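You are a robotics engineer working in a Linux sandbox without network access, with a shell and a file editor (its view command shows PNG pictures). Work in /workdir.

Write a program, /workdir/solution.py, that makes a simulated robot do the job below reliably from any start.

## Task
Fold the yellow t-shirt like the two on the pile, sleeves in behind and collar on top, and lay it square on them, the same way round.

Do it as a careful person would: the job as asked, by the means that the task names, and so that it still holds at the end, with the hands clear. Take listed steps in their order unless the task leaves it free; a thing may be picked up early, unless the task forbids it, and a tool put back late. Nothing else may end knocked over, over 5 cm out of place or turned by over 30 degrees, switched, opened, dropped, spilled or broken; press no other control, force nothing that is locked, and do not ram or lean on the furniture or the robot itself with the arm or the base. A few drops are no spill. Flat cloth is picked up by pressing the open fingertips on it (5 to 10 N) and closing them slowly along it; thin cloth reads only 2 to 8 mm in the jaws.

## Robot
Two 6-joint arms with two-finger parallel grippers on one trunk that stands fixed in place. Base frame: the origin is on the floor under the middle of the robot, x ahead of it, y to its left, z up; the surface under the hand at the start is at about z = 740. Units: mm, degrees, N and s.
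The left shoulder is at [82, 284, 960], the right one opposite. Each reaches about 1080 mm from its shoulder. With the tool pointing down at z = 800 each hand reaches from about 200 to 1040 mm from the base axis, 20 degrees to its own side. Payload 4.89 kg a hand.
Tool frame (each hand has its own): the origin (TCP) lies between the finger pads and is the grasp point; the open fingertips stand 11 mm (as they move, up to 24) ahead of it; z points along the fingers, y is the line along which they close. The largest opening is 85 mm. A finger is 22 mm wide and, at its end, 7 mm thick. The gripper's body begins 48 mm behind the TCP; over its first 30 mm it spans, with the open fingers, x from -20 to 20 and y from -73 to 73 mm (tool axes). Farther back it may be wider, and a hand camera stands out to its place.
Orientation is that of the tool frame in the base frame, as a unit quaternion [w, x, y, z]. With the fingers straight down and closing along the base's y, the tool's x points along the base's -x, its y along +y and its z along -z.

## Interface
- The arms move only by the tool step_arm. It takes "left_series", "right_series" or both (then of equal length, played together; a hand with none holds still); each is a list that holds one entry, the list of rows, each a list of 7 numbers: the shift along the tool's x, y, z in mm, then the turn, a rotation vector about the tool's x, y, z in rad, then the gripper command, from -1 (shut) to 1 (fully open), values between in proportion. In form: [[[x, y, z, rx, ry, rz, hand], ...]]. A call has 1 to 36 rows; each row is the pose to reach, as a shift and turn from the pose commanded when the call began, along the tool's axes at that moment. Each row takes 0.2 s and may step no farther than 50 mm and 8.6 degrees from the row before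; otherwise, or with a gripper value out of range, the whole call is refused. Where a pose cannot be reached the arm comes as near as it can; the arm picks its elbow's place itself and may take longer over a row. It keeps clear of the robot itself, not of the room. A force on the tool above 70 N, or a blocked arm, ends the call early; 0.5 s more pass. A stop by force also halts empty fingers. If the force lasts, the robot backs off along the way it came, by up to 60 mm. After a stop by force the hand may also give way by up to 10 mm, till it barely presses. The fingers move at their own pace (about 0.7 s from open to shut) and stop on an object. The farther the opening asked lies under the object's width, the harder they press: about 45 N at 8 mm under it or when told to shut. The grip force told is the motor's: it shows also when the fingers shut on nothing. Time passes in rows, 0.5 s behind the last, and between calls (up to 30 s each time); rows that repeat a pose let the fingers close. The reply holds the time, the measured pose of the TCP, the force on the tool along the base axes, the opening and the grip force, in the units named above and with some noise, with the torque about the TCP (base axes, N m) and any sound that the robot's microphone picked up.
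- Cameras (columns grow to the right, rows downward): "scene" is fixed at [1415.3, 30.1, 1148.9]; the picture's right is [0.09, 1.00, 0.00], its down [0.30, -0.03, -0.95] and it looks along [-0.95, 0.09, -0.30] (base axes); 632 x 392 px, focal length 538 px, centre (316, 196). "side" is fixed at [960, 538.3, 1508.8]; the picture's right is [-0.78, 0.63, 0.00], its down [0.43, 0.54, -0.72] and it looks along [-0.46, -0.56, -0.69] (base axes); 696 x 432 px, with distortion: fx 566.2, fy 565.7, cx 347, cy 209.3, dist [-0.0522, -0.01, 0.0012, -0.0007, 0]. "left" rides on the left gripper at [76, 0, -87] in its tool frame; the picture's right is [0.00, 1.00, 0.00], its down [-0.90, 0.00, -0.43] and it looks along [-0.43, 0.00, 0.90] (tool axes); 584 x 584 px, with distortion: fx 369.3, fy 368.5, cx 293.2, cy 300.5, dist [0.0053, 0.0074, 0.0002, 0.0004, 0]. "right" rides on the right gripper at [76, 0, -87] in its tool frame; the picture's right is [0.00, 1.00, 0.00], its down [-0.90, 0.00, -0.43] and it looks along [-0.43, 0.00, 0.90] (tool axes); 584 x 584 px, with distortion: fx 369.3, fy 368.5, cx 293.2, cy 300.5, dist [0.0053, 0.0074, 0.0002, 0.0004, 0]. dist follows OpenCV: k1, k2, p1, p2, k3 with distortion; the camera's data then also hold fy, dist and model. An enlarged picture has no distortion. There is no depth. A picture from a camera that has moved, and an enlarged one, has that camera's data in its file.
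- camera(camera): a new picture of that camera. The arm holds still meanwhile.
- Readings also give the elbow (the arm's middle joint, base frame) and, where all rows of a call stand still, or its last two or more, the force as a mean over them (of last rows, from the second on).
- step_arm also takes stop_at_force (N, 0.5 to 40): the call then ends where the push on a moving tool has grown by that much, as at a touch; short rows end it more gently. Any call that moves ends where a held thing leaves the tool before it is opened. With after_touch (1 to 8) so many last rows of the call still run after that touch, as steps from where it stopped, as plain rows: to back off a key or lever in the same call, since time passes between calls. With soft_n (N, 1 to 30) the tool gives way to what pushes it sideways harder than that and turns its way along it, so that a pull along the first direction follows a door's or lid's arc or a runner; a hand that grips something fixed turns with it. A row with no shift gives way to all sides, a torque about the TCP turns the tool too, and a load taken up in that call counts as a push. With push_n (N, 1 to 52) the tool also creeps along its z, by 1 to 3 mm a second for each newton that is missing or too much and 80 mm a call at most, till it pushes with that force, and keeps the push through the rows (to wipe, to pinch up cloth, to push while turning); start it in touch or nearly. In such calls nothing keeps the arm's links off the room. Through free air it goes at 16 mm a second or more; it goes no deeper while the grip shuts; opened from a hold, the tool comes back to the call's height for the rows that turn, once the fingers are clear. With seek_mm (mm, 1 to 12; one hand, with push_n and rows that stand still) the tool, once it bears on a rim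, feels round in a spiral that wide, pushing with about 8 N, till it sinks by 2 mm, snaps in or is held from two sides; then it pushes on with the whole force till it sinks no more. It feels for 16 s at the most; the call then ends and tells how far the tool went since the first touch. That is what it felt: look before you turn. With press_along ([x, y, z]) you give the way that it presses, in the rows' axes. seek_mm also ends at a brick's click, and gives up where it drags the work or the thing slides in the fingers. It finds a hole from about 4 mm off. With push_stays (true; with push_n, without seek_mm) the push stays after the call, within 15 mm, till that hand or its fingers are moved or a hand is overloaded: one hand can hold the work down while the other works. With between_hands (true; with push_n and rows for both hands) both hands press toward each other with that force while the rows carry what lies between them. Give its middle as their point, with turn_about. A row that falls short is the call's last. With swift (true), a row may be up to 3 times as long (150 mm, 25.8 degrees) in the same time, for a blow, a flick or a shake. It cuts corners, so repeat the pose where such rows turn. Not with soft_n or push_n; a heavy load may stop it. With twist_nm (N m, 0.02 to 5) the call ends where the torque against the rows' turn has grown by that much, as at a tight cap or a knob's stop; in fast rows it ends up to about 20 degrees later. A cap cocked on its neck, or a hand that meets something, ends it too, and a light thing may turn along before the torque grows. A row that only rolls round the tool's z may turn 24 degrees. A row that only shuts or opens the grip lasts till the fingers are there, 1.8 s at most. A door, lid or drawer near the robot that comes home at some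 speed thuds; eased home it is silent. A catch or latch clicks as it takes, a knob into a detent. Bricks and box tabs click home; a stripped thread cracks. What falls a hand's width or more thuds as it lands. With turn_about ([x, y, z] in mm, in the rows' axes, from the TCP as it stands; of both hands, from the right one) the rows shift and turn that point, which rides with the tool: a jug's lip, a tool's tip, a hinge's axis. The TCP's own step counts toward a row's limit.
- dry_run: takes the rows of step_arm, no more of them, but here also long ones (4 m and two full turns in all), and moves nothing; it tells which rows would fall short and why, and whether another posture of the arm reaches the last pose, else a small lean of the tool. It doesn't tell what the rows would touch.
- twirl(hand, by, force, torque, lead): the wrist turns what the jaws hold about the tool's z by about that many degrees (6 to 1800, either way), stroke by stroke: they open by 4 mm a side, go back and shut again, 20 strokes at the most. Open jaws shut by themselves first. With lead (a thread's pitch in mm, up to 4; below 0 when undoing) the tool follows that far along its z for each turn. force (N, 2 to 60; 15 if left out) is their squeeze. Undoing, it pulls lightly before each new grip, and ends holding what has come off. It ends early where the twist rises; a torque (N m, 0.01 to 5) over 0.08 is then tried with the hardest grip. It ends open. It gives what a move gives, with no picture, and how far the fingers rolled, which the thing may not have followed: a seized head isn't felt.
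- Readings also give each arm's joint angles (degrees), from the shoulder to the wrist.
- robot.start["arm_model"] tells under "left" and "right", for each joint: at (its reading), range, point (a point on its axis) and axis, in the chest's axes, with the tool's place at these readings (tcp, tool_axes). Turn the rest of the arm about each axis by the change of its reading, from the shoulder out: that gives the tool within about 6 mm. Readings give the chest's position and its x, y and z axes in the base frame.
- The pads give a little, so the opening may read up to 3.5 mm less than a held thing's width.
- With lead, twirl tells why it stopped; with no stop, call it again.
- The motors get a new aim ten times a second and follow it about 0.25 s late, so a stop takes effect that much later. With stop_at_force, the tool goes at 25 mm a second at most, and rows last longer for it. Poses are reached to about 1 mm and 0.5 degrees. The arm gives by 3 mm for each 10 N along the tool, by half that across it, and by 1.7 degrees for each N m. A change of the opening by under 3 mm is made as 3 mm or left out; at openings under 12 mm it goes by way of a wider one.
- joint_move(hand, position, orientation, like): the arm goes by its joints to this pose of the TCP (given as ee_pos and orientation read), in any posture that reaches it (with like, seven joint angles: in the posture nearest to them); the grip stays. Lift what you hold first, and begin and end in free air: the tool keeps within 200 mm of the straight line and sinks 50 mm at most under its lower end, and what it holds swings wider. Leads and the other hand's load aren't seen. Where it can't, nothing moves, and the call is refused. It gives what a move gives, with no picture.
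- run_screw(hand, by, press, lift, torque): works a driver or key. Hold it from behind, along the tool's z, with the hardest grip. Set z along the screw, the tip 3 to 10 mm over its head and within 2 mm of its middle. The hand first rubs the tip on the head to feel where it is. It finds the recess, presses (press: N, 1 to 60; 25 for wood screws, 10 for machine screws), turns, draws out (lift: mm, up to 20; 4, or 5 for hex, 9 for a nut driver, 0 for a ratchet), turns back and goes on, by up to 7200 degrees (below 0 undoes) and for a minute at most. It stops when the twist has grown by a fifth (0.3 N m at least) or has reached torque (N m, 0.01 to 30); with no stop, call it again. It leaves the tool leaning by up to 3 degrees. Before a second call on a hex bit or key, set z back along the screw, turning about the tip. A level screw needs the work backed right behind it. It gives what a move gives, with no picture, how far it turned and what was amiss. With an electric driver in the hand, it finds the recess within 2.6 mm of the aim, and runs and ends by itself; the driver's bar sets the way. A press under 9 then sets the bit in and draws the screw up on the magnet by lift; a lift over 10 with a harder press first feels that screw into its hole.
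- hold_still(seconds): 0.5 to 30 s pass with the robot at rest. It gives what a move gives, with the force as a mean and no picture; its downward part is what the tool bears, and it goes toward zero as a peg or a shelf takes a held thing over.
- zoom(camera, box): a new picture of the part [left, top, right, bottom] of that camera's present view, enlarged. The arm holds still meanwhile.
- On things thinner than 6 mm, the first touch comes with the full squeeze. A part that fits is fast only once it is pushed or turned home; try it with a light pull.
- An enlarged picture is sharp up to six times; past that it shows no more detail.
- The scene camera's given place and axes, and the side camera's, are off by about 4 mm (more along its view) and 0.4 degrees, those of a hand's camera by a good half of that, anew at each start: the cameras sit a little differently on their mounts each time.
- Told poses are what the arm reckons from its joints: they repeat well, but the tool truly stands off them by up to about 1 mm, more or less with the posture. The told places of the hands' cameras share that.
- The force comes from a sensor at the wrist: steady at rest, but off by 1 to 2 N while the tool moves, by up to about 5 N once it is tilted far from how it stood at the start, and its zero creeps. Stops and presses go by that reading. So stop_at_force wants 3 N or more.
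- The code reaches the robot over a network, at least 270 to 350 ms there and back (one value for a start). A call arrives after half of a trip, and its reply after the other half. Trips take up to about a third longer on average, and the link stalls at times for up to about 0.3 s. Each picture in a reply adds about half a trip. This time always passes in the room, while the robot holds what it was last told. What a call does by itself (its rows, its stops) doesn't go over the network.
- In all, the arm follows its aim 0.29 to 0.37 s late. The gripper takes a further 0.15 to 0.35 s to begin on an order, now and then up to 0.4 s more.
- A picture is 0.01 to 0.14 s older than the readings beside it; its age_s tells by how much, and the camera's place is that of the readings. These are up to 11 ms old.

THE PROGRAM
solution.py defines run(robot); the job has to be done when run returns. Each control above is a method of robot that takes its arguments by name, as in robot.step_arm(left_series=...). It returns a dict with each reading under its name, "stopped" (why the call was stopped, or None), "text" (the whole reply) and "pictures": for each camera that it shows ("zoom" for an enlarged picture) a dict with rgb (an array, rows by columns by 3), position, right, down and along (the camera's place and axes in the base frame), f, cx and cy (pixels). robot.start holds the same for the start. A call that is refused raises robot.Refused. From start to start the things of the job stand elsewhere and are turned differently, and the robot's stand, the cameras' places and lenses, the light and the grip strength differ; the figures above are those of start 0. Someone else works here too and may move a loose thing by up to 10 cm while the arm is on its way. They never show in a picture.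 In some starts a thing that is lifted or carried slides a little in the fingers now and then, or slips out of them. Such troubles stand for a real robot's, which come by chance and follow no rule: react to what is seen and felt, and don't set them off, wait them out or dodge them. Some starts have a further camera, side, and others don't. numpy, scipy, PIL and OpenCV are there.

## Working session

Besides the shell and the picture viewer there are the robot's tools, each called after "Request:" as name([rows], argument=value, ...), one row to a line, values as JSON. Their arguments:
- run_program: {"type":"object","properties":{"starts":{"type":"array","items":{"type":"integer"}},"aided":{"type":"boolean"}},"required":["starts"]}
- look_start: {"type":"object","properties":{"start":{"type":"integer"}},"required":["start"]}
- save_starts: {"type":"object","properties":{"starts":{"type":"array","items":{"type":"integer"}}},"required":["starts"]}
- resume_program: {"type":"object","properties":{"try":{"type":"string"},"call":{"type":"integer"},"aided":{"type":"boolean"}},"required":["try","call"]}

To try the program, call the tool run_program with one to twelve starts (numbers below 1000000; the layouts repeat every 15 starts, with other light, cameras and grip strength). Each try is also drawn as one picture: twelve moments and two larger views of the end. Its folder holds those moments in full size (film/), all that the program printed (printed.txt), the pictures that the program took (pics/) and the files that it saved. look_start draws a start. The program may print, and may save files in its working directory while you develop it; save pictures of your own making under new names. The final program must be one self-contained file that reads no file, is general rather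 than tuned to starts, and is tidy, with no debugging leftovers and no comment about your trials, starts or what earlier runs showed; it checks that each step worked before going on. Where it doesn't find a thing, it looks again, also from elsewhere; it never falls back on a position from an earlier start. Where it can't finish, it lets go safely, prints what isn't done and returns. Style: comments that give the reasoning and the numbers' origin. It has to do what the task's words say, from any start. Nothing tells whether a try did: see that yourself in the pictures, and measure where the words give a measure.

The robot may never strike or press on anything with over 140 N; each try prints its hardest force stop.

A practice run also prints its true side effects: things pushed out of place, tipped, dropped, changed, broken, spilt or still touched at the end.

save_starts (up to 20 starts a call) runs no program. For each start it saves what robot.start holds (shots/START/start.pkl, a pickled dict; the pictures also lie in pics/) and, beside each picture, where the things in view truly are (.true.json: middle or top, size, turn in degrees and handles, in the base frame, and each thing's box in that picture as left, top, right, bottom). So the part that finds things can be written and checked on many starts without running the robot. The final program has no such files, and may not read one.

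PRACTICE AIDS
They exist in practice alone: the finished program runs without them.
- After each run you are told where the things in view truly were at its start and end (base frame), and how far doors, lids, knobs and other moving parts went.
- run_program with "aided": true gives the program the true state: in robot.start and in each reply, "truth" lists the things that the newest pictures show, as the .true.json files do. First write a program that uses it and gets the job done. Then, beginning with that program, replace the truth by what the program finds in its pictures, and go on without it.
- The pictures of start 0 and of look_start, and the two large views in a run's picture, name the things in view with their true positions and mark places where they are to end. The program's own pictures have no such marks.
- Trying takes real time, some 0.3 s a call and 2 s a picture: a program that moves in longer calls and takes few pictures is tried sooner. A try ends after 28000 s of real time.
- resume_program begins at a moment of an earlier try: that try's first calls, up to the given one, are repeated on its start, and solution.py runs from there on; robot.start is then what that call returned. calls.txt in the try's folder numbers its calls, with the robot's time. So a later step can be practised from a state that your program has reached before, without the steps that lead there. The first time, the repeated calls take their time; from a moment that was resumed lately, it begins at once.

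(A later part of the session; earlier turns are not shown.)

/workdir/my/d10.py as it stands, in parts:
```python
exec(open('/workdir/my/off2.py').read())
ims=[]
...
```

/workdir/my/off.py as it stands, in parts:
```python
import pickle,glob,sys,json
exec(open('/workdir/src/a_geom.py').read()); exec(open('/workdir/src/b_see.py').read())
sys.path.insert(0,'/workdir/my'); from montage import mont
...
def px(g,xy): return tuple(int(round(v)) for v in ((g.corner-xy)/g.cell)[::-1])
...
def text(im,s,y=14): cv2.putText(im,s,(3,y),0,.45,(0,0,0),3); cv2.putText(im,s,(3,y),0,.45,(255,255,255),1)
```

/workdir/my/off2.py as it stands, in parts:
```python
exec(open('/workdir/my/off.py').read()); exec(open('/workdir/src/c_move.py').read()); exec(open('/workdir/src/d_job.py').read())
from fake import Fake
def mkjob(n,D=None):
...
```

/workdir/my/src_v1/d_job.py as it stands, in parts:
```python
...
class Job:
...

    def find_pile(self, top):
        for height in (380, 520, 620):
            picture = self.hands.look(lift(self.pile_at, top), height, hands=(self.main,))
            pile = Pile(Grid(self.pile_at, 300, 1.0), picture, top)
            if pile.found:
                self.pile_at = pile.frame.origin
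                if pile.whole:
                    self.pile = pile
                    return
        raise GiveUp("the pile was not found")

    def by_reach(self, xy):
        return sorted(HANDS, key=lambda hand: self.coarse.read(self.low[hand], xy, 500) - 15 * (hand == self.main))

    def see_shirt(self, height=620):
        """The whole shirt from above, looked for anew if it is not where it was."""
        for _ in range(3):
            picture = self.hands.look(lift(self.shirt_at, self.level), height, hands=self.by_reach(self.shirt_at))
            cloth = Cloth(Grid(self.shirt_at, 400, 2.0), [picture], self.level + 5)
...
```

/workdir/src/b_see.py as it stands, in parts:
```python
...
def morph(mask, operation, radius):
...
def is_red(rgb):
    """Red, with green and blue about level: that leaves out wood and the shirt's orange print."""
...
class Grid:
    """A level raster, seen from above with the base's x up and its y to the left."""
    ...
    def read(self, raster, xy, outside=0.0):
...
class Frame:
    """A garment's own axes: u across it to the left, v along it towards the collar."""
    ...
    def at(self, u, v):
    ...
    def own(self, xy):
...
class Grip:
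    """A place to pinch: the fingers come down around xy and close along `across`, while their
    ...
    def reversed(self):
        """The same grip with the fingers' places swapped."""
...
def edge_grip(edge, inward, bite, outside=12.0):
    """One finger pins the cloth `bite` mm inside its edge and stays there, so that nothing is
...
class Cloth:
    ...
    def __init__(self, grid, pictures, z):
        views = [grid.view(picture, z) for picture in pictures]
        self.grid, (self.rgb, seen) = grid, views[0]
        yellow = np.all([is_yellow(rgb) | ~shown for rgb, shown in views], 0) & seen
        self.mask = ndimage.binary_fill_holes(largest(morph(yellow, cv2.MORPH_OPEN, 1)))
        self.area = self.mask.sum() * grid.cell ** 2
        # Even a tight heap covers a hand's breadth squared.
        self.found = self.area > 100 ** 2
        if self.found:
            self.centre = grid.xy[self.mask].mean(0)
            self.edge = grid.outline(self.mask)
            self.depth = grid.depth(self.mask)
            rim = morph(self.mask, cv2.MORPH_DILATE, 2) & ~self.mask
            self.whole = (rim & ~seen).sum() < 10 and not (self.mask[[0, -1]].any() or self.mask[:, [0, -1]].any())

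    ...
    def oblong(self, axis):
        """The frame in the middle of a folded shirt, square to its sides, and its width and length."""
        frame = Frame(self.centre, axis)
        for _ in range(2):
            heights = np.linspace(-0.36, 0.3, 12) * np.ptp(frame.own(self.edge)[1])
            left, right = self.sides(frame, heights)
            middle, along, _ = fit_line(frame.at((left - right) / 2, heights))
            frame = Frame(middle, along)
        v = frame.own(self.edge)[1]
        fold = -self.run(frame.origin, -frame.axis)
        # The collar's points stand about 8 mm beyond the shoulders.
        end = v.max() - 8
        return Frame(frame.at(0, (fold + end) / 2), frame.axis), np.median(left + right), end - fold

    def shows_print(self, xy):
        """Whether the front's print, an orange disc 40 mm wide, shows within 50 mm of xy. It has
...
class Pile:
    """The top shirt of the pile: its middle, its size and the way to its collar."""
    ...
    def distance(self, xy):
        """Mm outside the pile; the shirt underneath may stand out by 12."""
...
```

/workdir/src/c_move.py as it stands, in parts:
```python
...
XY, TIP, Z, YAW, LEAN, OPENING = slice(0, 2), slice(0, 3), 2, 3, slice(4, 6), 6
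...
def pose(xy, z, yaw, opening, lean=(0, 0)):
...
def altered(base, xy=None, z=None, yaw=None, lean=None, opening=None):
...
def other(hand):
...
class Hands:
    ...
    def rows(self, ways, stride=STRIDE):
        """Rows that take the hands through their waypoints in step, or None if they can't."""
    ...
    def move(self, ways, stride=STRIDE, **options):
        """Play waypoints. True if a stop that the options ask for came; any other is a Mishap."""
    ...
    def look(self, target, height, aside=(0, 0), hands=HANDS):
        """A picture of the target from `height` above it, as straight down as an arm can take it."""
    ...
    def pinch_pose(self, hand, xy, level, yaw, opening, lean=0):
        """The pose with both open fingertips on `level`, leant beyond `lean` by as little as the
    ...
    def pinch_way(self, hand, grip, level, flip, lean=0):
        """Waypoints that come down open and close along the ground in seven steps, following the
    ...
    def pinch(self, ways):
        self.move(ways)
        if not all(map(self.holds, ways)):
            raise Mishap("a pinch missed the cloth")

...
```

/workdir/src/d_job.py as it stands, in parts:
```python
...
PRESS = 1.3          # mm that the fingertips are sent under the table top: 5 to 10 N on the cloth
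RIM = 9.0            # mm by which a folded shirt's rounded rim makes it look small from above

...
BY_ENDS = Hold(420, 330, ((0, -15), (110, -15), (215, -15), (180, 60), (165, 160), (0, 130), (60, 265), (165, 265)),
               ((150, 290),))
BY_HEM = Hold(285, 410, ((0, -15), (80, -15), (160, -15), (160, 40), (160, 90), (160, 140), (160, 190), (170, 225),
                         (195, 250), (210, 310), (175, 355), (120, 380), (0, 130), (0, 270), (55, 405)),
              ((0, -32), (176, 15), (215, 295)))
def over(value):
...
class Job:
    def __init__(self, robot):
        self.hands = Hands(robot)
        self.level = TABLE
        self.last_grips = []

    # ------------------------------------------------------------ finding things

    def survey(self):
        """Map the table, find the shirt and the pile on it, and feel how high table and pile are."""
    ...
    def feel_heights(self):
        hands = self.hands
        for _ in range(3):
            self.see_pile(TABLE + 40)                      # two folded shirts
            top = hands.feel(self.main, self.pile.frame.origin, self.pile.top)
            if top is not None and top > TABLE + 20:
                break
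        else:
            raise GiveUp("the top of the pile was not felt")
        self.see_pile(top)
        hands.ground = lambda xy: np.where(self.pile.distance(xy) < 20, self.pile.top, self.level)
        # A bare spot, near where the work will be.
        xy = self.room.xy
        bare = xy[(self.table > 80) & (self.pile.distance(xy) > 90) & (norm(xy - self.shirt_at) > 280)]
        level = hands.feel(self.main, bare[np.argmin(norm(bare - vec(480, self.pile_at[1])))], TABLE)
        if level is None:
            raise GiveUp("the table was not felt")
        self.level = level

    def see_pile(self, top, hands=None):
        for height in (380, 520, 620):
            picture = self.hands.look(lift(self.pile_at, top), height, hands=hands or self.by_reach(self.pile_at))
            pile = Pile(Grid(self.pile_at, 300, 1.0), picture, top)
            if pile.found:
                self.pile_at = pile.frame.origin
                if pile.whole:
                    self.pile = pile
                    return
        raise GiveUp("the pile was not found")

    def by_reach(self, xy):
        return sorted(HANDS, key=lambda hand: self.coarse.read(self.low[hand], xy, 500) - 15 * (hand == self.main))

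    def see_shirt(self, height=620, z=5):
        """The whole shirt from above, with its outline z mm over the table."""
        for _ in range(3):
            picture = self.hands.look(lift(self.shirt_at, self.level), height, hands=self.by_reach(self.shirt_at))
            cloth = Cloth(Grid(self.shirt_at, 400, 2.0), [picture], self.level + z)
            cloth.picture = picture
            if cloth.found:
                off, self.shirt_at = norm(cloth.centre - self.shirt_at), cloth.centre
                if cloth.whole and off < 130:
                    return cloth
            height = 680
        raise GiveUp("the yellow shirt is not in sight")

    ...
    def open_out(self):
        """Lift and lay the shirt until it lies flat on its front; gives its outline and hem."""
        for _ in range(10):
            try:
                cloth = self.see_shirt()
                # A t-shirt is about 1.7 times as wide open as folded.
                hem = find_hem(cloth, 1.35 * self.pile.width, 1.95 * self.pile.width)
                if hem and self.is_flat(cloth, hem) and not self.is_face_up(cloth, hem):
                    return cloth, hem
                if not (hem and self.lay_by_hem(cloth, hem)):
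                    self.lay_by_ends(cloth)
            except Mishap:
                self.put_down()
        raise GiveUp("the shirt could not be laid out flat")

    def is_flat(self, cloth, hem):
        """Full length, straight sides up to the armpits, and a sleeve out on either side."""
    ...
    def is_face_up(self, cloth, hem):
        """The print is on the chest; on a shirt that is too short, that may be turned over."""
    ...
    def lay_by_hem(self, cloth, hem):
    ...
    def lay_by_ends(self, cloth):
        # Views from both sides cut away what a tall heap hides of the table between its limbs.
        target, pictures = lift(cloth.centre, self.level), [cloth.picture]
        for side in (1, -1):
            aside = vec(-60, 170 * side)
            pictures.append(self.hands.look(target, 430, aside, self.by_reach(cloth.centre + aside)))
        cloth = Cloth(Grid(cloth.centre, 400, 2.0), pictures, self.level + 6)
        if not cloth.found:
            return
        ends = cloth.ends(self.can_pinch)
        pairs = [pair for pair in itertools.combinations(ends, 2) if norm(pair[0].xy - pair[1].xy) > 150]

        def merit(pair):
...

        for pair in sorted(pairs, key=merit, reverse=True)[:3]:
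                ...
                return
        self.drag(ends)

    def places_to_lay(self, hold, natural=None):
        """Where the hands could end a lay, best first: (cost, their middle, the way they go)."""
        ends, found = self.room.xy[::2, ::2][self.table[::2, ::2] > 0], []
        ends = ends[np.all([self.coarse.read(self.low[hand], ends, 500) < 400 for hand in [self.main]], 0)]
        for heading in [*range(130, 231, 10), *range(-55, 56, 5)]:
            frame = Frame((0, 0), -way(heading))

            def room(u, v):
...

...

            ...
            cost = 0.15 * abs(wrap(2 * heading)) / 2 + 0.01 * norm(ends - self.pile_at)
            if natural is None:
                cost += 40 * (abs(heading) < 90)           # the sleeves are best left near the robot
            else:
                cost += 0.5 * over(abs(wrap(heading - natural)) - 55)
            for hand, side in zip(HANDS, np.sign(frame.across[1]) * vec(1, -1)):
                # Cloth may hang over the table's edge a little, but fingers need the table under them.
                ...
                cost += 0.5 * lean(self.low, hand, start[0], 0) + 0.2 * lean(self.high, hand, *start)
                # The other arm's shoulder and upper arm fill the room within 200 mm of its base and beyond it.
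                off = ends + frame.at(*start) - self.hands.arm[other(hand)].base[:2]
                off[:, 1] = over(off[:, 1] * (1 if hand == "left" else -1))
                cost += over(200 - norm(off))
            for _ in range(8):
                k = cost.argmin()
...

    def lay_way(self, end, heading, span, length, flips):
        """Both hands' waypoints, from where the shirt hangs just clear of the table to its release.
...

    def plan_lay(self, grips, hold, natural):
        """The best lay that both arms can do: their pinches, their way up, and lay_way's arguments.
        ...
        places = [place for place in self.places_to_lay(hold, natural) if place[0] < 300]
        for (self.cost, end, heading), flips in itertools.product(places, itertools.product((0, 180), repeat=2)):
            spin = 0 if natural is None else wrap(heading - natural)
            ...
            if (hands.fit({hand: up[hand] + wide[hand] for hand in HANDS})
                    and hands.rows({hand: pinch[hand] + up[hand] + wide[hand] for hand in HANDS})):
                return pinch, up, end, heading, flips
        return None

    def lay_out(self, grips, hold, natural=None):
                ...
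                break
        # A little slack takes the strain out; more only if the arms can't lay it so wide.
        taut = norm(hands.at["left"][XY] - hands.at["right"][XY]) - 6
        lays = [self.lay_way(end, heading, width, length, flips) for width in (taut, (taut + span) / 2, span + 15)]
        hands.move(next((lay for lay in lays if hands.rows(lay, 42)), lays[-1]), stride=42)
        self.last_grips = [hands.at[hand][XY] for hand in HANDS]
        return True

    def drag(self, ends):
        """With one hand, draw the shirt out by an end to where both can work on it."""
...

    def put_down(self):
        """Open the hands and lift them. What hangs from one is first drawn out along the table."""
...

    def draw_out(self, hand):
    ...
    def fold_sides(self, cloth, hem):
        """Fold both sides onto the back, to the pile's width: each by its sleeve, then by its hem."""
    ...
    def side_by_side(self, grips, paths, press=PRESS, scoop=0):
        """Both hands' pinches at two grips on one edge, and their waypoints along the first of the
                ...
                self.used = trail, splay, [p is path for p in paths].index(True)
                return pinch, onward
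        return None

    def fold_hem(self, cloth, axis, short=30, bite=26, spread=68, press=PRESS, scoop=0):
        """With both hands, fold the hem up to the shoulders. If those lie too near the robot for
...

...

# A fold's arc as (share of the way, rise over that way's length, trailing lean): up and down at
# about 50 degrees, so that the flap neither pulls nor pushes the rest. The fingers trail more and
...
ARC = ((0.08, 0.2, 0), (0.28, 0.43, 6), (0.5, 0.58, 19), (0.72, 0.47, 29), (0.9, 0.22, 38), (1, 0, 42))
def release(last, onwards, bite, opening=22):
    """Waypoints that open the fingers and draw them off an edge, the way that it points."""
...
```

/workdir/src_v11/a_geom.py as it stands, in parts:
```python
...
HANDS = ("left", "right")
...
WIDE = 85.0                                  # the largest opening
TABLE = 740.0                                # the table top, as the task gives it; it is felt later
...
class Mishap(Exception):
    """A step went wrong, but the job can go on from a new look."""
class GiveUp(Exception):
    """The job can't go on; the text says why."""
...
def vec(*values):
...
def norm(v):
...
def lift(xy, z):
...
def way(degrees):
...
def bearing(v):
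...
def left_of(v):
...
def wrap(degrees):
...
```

View /workdir/my/v.png

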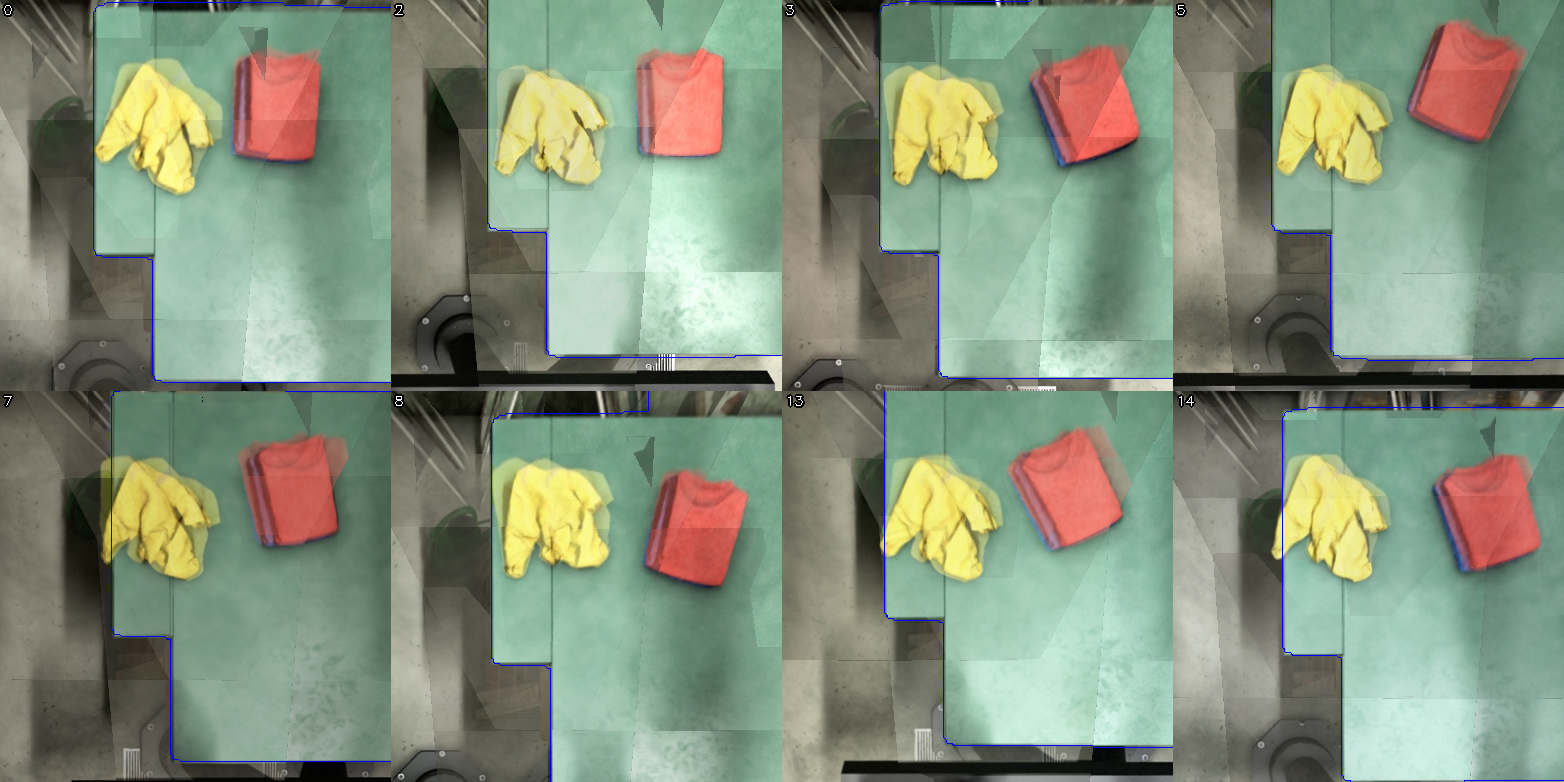

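```bash
cd /workdir && python - <<'E'
p='src/b_see.py'; s=open(p).read()
s=s.replace('''        v = frame.own(self.edge)[1]
        fold = -self.run(frame.origin, -frame.axis)
        # The collar's points stand about 8 mm beyond the shoulders.
        end = v.max() - 8
''','''        fold = -np.median([self.run(frame.at(u, 0), -frame.axis) for u in range(-60, 61, 30)])
        end = frame.own(self.edge)[1].max()
''')
s=s.replace("        self.grid, (self.rgb, seen) = grid, views[0]\n","        self.grid, self.picture, (self.rgb, seen) = grid, pictures[0], views[0]\n")
open(p,'w').write(s)

p='src/c_move.py'; s=open(p).read()
s=s.replace('''        self.move(ways)
        if not all(map(self.holds, ways)):''','''        self.move(ways)
        if not all(map(self.holds, ways)):''')
open(p,'w').write(s)

p='src/d_job.py'; s=open(p).read()
s=s.replace("            cloth.picture = picture\n","")
s=s.replace('''        self.last_grips = []
''','''        self.last_grips = []
        self.home = None                 # where the pile belongs, while it is elsewhere
''',1)
# ---- see_pile
a=s.index("    def see_pile(self"); b=s.index("    def by_reach")
s=s[:a]+'''    def find_pile(self, top):
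        for height in (380, 520, 620):
            picture = self.hands.look(lift(self.pile_at, top), height, hands=self.by_reach(self.pile_at))
            pile = Pile(Grid(self.pile_at, 300, 1.0), picture, top)
            if pile.found:
                self.pile_at = pile.frame.origin
                if pile.whole:
                    return pile
        raise GiveUp("the pile was not found")

    def see_pile(self):
        """Where the pile is now. If it looks smaller than it is, the shirt lies over it."""
        pile, known = self.find_pile(self.pile.top), self.pile
        if max(abs(pile.width - known.width), abs(pile.length - known.length)) < 12:
            known.frame = Frame(pile.frame.origin, pile.frame.axis * np.sign(pile.frame.axis @ known.frame.axis))
        self.pile_at = known.frame.origin

'''+s[b:]
s=s.replace("            self.see_pile(TABLE + 40)                      # two folded shirts","            self.pile = self.find_pile(TABLE + 40)         # two folded shirts")
s=s.replace("        self.see_pile(top)\n","        self.pile = self.find_pile(top)\n")
# ---- open_out
s=s.replace('''                if hem and self.is_flat(cloth, hem) and not self.is_face_up(cloth, hem):
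                    return cloth, hem
                if not (hem and self.lay_by_hem(cloth, hem)):
''','''                if hem and self.is_flat(cloth, hem) and not self.is_face_up(cloth, hem) and self.can_finish(hem.frame):
                    return cloth, hem
                if self.pile.distance(cloth.centre) < 0:
                    self.drag([Grip(self.pile.frame.origin, self.pile.frame.across, 50)], self.pile.top)
                elif not (hem and self.lay_by_hem(cloth, hem)):
''')
s=s.replace("        self.drag(ends)\n","        self.drag(sorted(ends, key=lambda grip: -grip.merit), self.level)\n")
s=s.replace("        ends = ends[np.all([self.coarse.read(self.low[hand], ends, 500) < 400 for hand in [self.main]], 0)]\n",
            "        ends = ends[self.coarse.read(self.low[self.main], ends, 500) < 400]\n")
s=s.replace('''            if natural is None:
                cost += 40 * (abs(heading) < 90)           # the sleeves are best left near the robot
            else:
                cost += 0.5 * over(abs(wrap(heading - natural)) - 55)
''','''            # The last lay must go roughly the way that the pile's collar points, and the one before
            # it the opposite way. Two hands can only turn the shirt round in steps.
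            astray = abs(wrap(heading - bearing(self.pile.frame.axis)))
            if natural is None:
                cost += 40 * (astray < 90)
            else:
                cost += 0.5 * over(abs(wrap(heading - natural)) - 55) + 1.5 * over(astray - 70)
''')
s=s.replace('''                # The other arm's shoulder and upper arm fill the room within 200 mm of its base and beyond it.
                off = ends + frame.at(*start) - self.hands.arm[other(hand)].base[:2]
                off[:, 1] = over(off[:, 1] * (1 if hand == "left" else -1))
                cost += over(200 - norm(off))
''','''                cost += over(200 - self.off_other_arm(hand, ends + frame.at(*start)))
                if natural is not None:
                    # Both hands will have to come down at the hem, and then at the shoulders.
                    cost += 0.5 * over(lean(self.low, hand, side * SPREAD, -10) - 15)
                    cost += 0.25 * over(340 - self.off_other_arm(hand, ends + frame.at(side * SPREAD, hold.hang)))
''')
s=s.replace('''    def lay_way(self''','''    def off_other_arm(self, hand, xy):
        """Mm from the other arm's base. Its shoulder and upper arm fill the room around and beyond it."""
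        off = xy - self.hands.arm[other(hand)].base[:2]
        return np.hypot(off[:, 0], over(off[:, 1] * (1 if hand == "left" else -1)))

    def lay_way(self''')
s=s.replace("        for (self.cost, end, heading), flips in itertools.product(","        for (_, end, heading), flips in itertools.product(")
s=s.replace('''                    and hands.rows({hand: pinch[hand] + up[hand] + wide[hand] for hand in HANDS})):
''','''                    and hands.rows({hand: pinch[hand] + up[hand] + wide[hand] for hand in HANDS})
                    and (natural is None or way(heading) @ self.pile.frame.axis < 0
                         or self.can_finish(Frame(end + 15 * way(heading), -way(heading))))):
''')
s=s.replace('''        # A little slack takes the strain out; more only if the arms can't lay it so wide.
        taut = norm(hands.at["left"][XY] - hands.at["right"][XY]) - 6
        lays = [self.lay_way(end, heading, width, length, flips) for width in (taut, (taut + span) / 2, span + 15)]
        hands.move(next((lay for lay in lays if hands.rows(lay, 42)), lays[-1]), stride=42)
''','''        # A little slack takes the strain out. If the hands are not as far apart as planned, the
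        # arms may need one of them to keep to its planned line.
        taut = norm(hands.at["left"][XY] - hands.at["right"][XY]) - 6
        lays = [self.lay_way(end + side * (taut - span - 15) / 2 * left_of(way(heading)), heading, taut, length, flips)
                for side in (0, 1, -1)] + [self.lay_way(end, heading, min(taut, span + 15), length, flips)]
        hands.move(next((lay for lay in lays if hands.rows(lay, 42)), lays[-1]), stride=42)
''')
a=s.index("    def drag(self"); b=s.index("    def put_down")
s=s[:a]+'''    def drag(self, grips, level):
        """With one hand, draw the shirt out to where both can work on it."""
        for grip in grips:
            for hand, flip in itertools.product(self.by_reach(grip.xy), (0, 180)):
                pinch = self.hands.pinch_way(hand, grip, level - PRESS, flip)
                if pinch and self.hands.strain(hand, pinch) < np.inf:
                    self.hands.pinch({hand: pinch})
                    self.draw_out(hand)
                    return
        raise GiveUp("no part of the shirt is within reach")

'''+s[b:]
a=s.index("    def fold_hem(self"); b=s.index("# A fold's arc as")
s=s[:a]+'''    def plan_hem(self, frame, hems, length):
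        """The hands' pinches and waypoints that fold the hem up, and the middle of what that leaves.
        The frame lies on the hem; `hems` are its edge's v at either hand."""
        ahead, bite, folded = frame.axis, 26, self.pile.length + RIM
        grips = [edge_grip(frame.at(side * SPREAD, v), ahead, bite, 14) for side, v in zip((1, -1), hems)]
        start = frame.at(0, np.mean(hems) + bite)
        # The round of the fold takes up 13 mm of either half.
        travel = frame.at(0, 2 * (length - folded - TUNE["round"]) - bite) - start
        paths = []
        # If the shoulders lie too near the robot for two hands, they first draw the shirt away.
        for drawn in range(0, 201, 40):
            path = [pose(start - drawn * ahead, self.level + 12, 0, 0)]
            path += [pose(path[0][XY] + share * travel, self.level + share * 36 + rise * norm(travel), 0, 0, -lean * ahead)
                     for share, rise, lean in ARC]
            paths.append(path + release(path[-1], ahead, bite))
        plan = self.side_by_side(grips, paths, PRESS, 5)
        return plan and (*plan[:2], plan[2][0][XY] + frame.at(0, length - folded / 2) - start)

    def can_finish(self, frame):
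        """Whether a shirt that lies flat with its hem at this frame can be folded and stacked."""
        plan = frame.axis @ self.pile.frame.axis < 0 and self.plan_hem(frame, (0, 0), BY_HEM.hang + 15)
        if not plan:
            return False
        u, v = np.meshgrid(*(np.linspace(-0.5, 0.5, 5) * (size + RIM) for size in (self.pile.width, self.pile.length)))
        return bool(self.places_for_pile(Frame(plan[2], frame.axis).at(u.ravel(), v.ravel())))

    def fold_hem(self, cloth, axis):
        """With both hands, fold the hem up to the shoulders."""
        for _ in range(3):
            middle, width, length = cloth.oblong(axis)
            if length < 1.2 * self.pile.length:
                return cloth, middle.axis
            if length < 1.7 * self.pile.length or abs(width - self.pile.width - RIM) > 30:
                break
            hems = [length / 2 - cloth.run(middle.at(side * SPREAD, 0), -middle.axis) for side in (1, -1)]
            plan = self.plan_hem(Frame(middle.at(0, -length / 2), middle.axis), hems, length)
            if plan is None:
                break
            try:
                self.hands.pinch(plan[0])
                self.hands.move(plan[1], stride=32)
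                self.shirt_at = plan[2]
            except Mishap:
                self.put_down()
            cloth = self.see_shirt(520, 15)
        raise Mishap("the hem could not be folded up")

    # ------------------------------------------------------------ onto the pile

    def plan_carry(self, cloth, axis, target):
        """Lift the folded shirt by its shoulders, hem and all, and lay it down over its fold,
        which turns its front up."""
        frame, _, length = cloth.oblong(axis)
        back, ends = -frame.axis, [frame.at(side * SPREAD, 0) for side in (1, -1)]
        shoulders, bite, top = np.mean([cloth.run(end, frame.axis) for end in ends]), TUNE["bite"], self.pile.top
        grips = [edge_grip(end - shoulders * back, back, bite, 16) for end in ends]
        start, hang = frame.at(0, shoulders - bite), length / 2 + shoulders - bite + 12
        ahead, end = target.axis, target.at(0, shoulders - bite)
        spin = wrap(bearing(ahead) - bearing(back))
        path = [pose(start + 10 * back, self.level + 45, 0, 0),
                pose(start + 0.6 * hang * back, self.level + hang + 15, 0, 0),
                pose(start + 0.7 * hang * back, top + hang + 35, 0, 0)]
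        path += [pose(end - behind * ahead, top + height, spin, 0, -lean * ahead)
                 for behind, height, lean in ((hang + 25, hang + 25, 0), (hang - 5, hang - 8, 7), (0.55 * hang, 0.68 * hang, 18),
                                              (30, 58, 32), (0, 24, 35))]
        return self.side_by_side(grips, [path + release(path[-1], ahead, bite, 34)], TUNE["press"], TUNE["scoop"])

    def places_for_pile(self, things):
        """Where the pile could stand for both hands to reach it, best first. It gets there by a
        push across and one along it, and has to stay on the table and clear of these points."""
        frame, half_u, half_v = self.pile.frame, self.pile.width / 2, self.pile.length / 2
        u, v = (part.ravel() for part in np.meshgrid(np.arange(-460.0, 461, 20), np.arange(-300.0, 301, 20)))
        cost = TUNE["push"] * (u != 0) + 8 * (v != 0) + 0.02 * (abs(u) + abs(v))
        for (hand, side), end in itertools.product(zip(HANDS, np.sign(frame.across[1]) * vec(1, -1)), (1, -1)):
            cost += over(self.coarse.read(self.low[hand], frame.at(u + side * SPREAD, v + end * (half_v - 45)), 500) - 15)
            cost += over(-self.room.read(self.table, frame.at(u + side * half_u, v + end * half_v), -99))
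        near_u, near_v = (part[:, None] for part in frame.own(things))
        for reach_u, reach_v, mid_u, mid_v in ((abs(u) / 2, 0, u / 2, 0), (0, abs(v) / 2, u, v / 2)):
            clear = np.maximum(abs(near_u - mid_u) - reach_u - half_u, abs(near_v - mid_v) - reach_v - half_v).min(0)
            cost += ((u != 0) | (v != 0)) * (0.3 * over(45 - clear) + 3 * over(22 - clear))
        return [frame.at(u[k], v[k]) for k in np.argsort(cost)[:12] if cost[k] < 80]

    def push_pile(self, direction, distance, half):
        """Push the pile by its side, `half` from its middle, with both open fingertips low down, which
        keeps it from turning. They lead the hand, so that they touch only the lowest shirt."""
        hands, plans = self.hands, []
        touch = self.pile.frame.origin - (half + RIM / 2 + 11) * direction
        for hand, flip, lean in itertools.product(HANDS, (0, 180), (24, 12)):
            low = [hands.pinch_pose(hand, touch + run * direction, self.level + 5, bearing(direction) + flip, WIDE, lean * direction)
                   for run in (-32, distance / 2, distance, distance - 32)]
            if all(step is not None for step in low):
                way_ = [altered(low[0], z=self.level + 150), *low, altered(low[-1], z=self.level + 150)]
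                plans.append((hands.strain(hand, way_) - 2 * low[0][LEAN] @ direction, hand, way_))
        strain, hand, way_ = min(plans, key=lambda plan: plan[0], default=[np.inf] * 3)
        if strain == np.inf:
            raise GiveUp("no hand can push the pile")
        hands.move({hand: [altered(hands.at[hand], z=max(hands.at[hand][Z], self.level + 150)), way_[0],
                           altered(way_[1], z=self.level + 95)]})
        # The pile slides at a few newtons; more means that something is in the way.
        if not (hands.move({hand: way_[1:2]}, stop_at_force=10) or hands.move({hand: way_[2:4]}, stop_at_force=20)):
            self.pile_at = self.pile.frame.origin + distance * direction
        back = hands.at[hand][XY] - 32 * direction
        hands.move({hand: [altered(hands.at[hand], xy=back), altered(hands.at[hand], xy=back, z=self.level + 150)]})

    def slide_pile(self, goal, see):
        """Push the pile across and then along until `see` finds it at the goal."""
        for _ in range(6):
            u, v = Frame(self.pile.frame.origin, self.home.axis).own(goal)
            if abs(u) > 15:
                self.push_pile(np.sign(u) * self.home.across, abs(u), self.pile.width / 2)
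            elif abs(v) > 15:
                self.push_pile(np.sign(v) * self.home.axis, abs(v), self.pile.length / 2)
            else:
                return
            see()
        raise GiveUp("the pile does not slide where it should")

    def return_pile(self, see):
        if self.home is not None:
            self.slide_pile(self.home.origin, see)
            self.home = None

    def see_stack(self):
        """With the shirt on top, it is the shirt that shows where the pile is."""
        self.shirt_at = self.pile_at
        cloth = self.see_shirt(520, self.pile.top - self.level + 15)
        self.pile.frame = cloth.oblong(self.pile.frame.axis)[0]
        self.pile_at = self.pile.frame.origin

    def stack(self, cloth, axis):
        """Lay the folded shirt on the pile. That takes both hands, so a pile that only one of them
        reaches is slid nearer for it."""
        self.see_pile()
        frame = self.pile.frame
        goal = next((xy for xy in self.places_for_pile(cloth.edge[::5])
                     if self.plan_carry(cloth, axis, Frame(xy, frame.axis))), None)
        if goal is None:
            raise Mishap("the hands can't carry the shirt to the pile")
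        if norm(goal - frame.origin) > 1:
            self.home = frame
            self.slide_pile(goal, self.see_pile)
        for _ in range(3):
            plan = self.plan_carry(self.see_shirt(520, 15), axis, self.pile.frame)
            if plan is None:
                break
            try:
                self.hands.pinch(plan[0])
            except Mishap:
                self.put_down()
                continue
            self.shirt_at = self.pile_at
            self.hands.move(plan[1], stride=32)
            return
        raise Mishap("the folded shirt could not be picked up")

    def fault(self):
        """What is wrong with the shirt on the pile, by the task's measures; None if nothing."""
        pile = self.pile
        cloth = self.see_shirt(520, pile.top - self.level + 15)
        u, v = pile.frame.own(cloth.edge)
        size = vec(pile.width, pile.length) + RIM
        low, high = vec(u.min(), v.min()), vec(u.max(), v.max())
        if abs(high - low - size).max() > 25:
            return "it is not the size of the others"
        red = morph(is_red(cloth.rgb) & ~cloth.mask, cv2.MORPH_OPEN, 2) & (cloth.depth > -120)
        if max(abs(high - size / 2).max(), abs(low + size / 2).max()) > 25 or (red & (cloth.depth < -40)).any():
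            return "it does not lie square on the pile"
        if not cloth.shows_print(pile.frame.at(0, -0.15 * pile.length)):
            return "its front is not on top"
        return None

    # ------------------------------------------------------------ the whole job

    def work(self):
        self.survey()
        for _ in range(3):
            try:
                self.stack(*self.fold_hem(*self.fold_sides(*self.open_out())))
                fault = self.fault()
            except Mishap as mishap:
                fault = str(mishap)
                self.put_down()
            if fault is None:
                self.return_pile(self.see_stack)
                return
            print("Beginning again:", fault)
        raise GiveUp(fault)


'''+s[b:]
s=s.replace("""                return pinch, onward
        return None
""","""                return pinch, onward, path
        return None
""")
s=s.replace("RIM = 9.0 ","TUNE = dict(round=13, bite=54, press=3, scoop=0, push=12)\nSPREAD = 70.0        # mm from the folded shirt's middle line to either hand, about 25 inside its sides\nRIM = 9.0 ")
open(p,'w').write(s)
E
cat > my/d11.py <<'E'
"""plan the hem lay for each layout from a nominal first lay; plot"""
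exec(open('/workdir/my/off2.py').read()); import time
ims=[]
for n in map(int,sys.argv[1].split(',')):
    job=mkjob(n); H=job.hands; t=time.time()
    _,e,h=job.places_to_lay(BY_ENDS)[0]; F=Frame(e-290*way(h),way(h))
    H.look(lift(F.at(0,150),740),620,hands=job.by_reach(F.at(0,150)))
    l,r=(edge_grip(F.at(s*140,0),F.axis,26,14) for s in(1,-1))
    p=job.plan_lay((l,r.reversed()),BY_HEM,bearing(F.axis)+180)
    g=Grid(vec(650,-300),vec(480,600),3.); im=np.zeros(g.shape+(3,),np.uint8)+60; im[job.room.read(job.table,g.xy)>0]=(140,170,130)
    def poly(F,pts,c): cv2.polylines(im,[np.array([px(g,F.at(u,v)) for u,v in pts])],True,c,1)
    R=[(-95,-114),(95,-114),(95,114),(-95,114)]; poly(job.pile.frame,R,(0,0,255)); msg=f'{n} '
    if p:
        G=Frame(p[2]+15*way(p[3]),-way(p[3])); poly(G,[(155,0),(158,240),(210,310),(170,370),(55,418),(-55,418),(-170,370),(-210,310),(-158,240),(-155,0)],(0,255,255))
        q=job.plan_hem(G,(0,0),425); cost=[c for c,e,h in job.places_to_lay(BY_HEM,bearing(F.axis)+180) if h==p[3] and norm(e-p[2])<1][0]; msg+=f'{p[2].tolist()} {p[3]} c={cost:.0f} '
        if q:
            K=Frame(q[2],G.axis); poly(K,R,(0,140,255)); u,v=np.meshgrid(np.linspace(-95,95,5),np.linspace(-114,114,5)); pl=job.places_for_pile(K.at(u.ravel(),v.ravel())); msg+=f'{job.used} '
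            if pl: poly(Frame(pl[0],job.pile.frame.axis),R,(255,0,0)); msg+=str(np.round(job.pile.frame.own(pl[0])).tolist())+' lean %.0f'%job.coarse.read(job.low['left'],Frame(pl[0],job.pile.frame.axis).at(70,65),500)
    print(msg,'%.1fs'%(time.time()-t)); text(im,msg[:26]); ims.append(im)
ims+=[ims[0]*0]*(-len(ims)%4); cv2.imwrite('/workdir/my/v.png',np.vstack([np.hstack(ims[i:i+4]) for i in range(0,len(ims),4)]))
E
rm -f my/v.png; python my/d11.py 0,1,2,3,4,5,7,8,9,10,11,12,13,14 2>&1 | tail -20
```

```text
0 [660.0, -150.0] 5 c=19 (1, 7, 0) [-0.0, -60.0] lean 14 2.6s
1  2.8s
2 [630.0, -80.0] 40 c=93 (0.2, 7, 1) [120.0, 0.0] lean 13 3.1s
3 [740.0, -190.0] 45 c=21 (0.2, 14, 0) [320.0, -0.0] lean 0 2.5s
4 [690.0, -230.0] 40 c=50 (0.2, 7, 2) [320.0, -0.0] lean 21 2.7s
5 [630.0, 40.0] 50 c=41 (0.2, 7, 0) [-0.0, -60.0] lean 18 4.3s
7 [610.0, -240.0] -40 c=14 (1, 0, 0) [0.0, 0.0] lean 0 2.4s
8 [710.0, -180.0] 40 c=74 (0.2, 14, 0) [280.0, -120.0] lean 13 2.5s
9 [710.0, -240.0] 40 c=67 (0.2, 14, 1) [320.0, -60.0] lean 14 2.5s
10 [620.0, 20.0] 45 c=39 (0.2, 7, 0) [0.0, 0.0] lean 24 2.7s
11 [620.0, 20.0] 40 c=66 (0.6, 28, 0) [0.0, 0.0] lean 12 2.5s
12 [670.0, -120.0] 45 c=46 (0.2, 7, 1) [240.0, -160.0] lean 13 2.6s
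13 [610.0, -160.0] 0 c=17 (1, 7, 0) [0.0, 0.0] lean 0 2.3s
14 [650.0, 10.0] 40 c=20 (0.6, 28, 0) [0.0, 0.0] lean 18 2.4s
```

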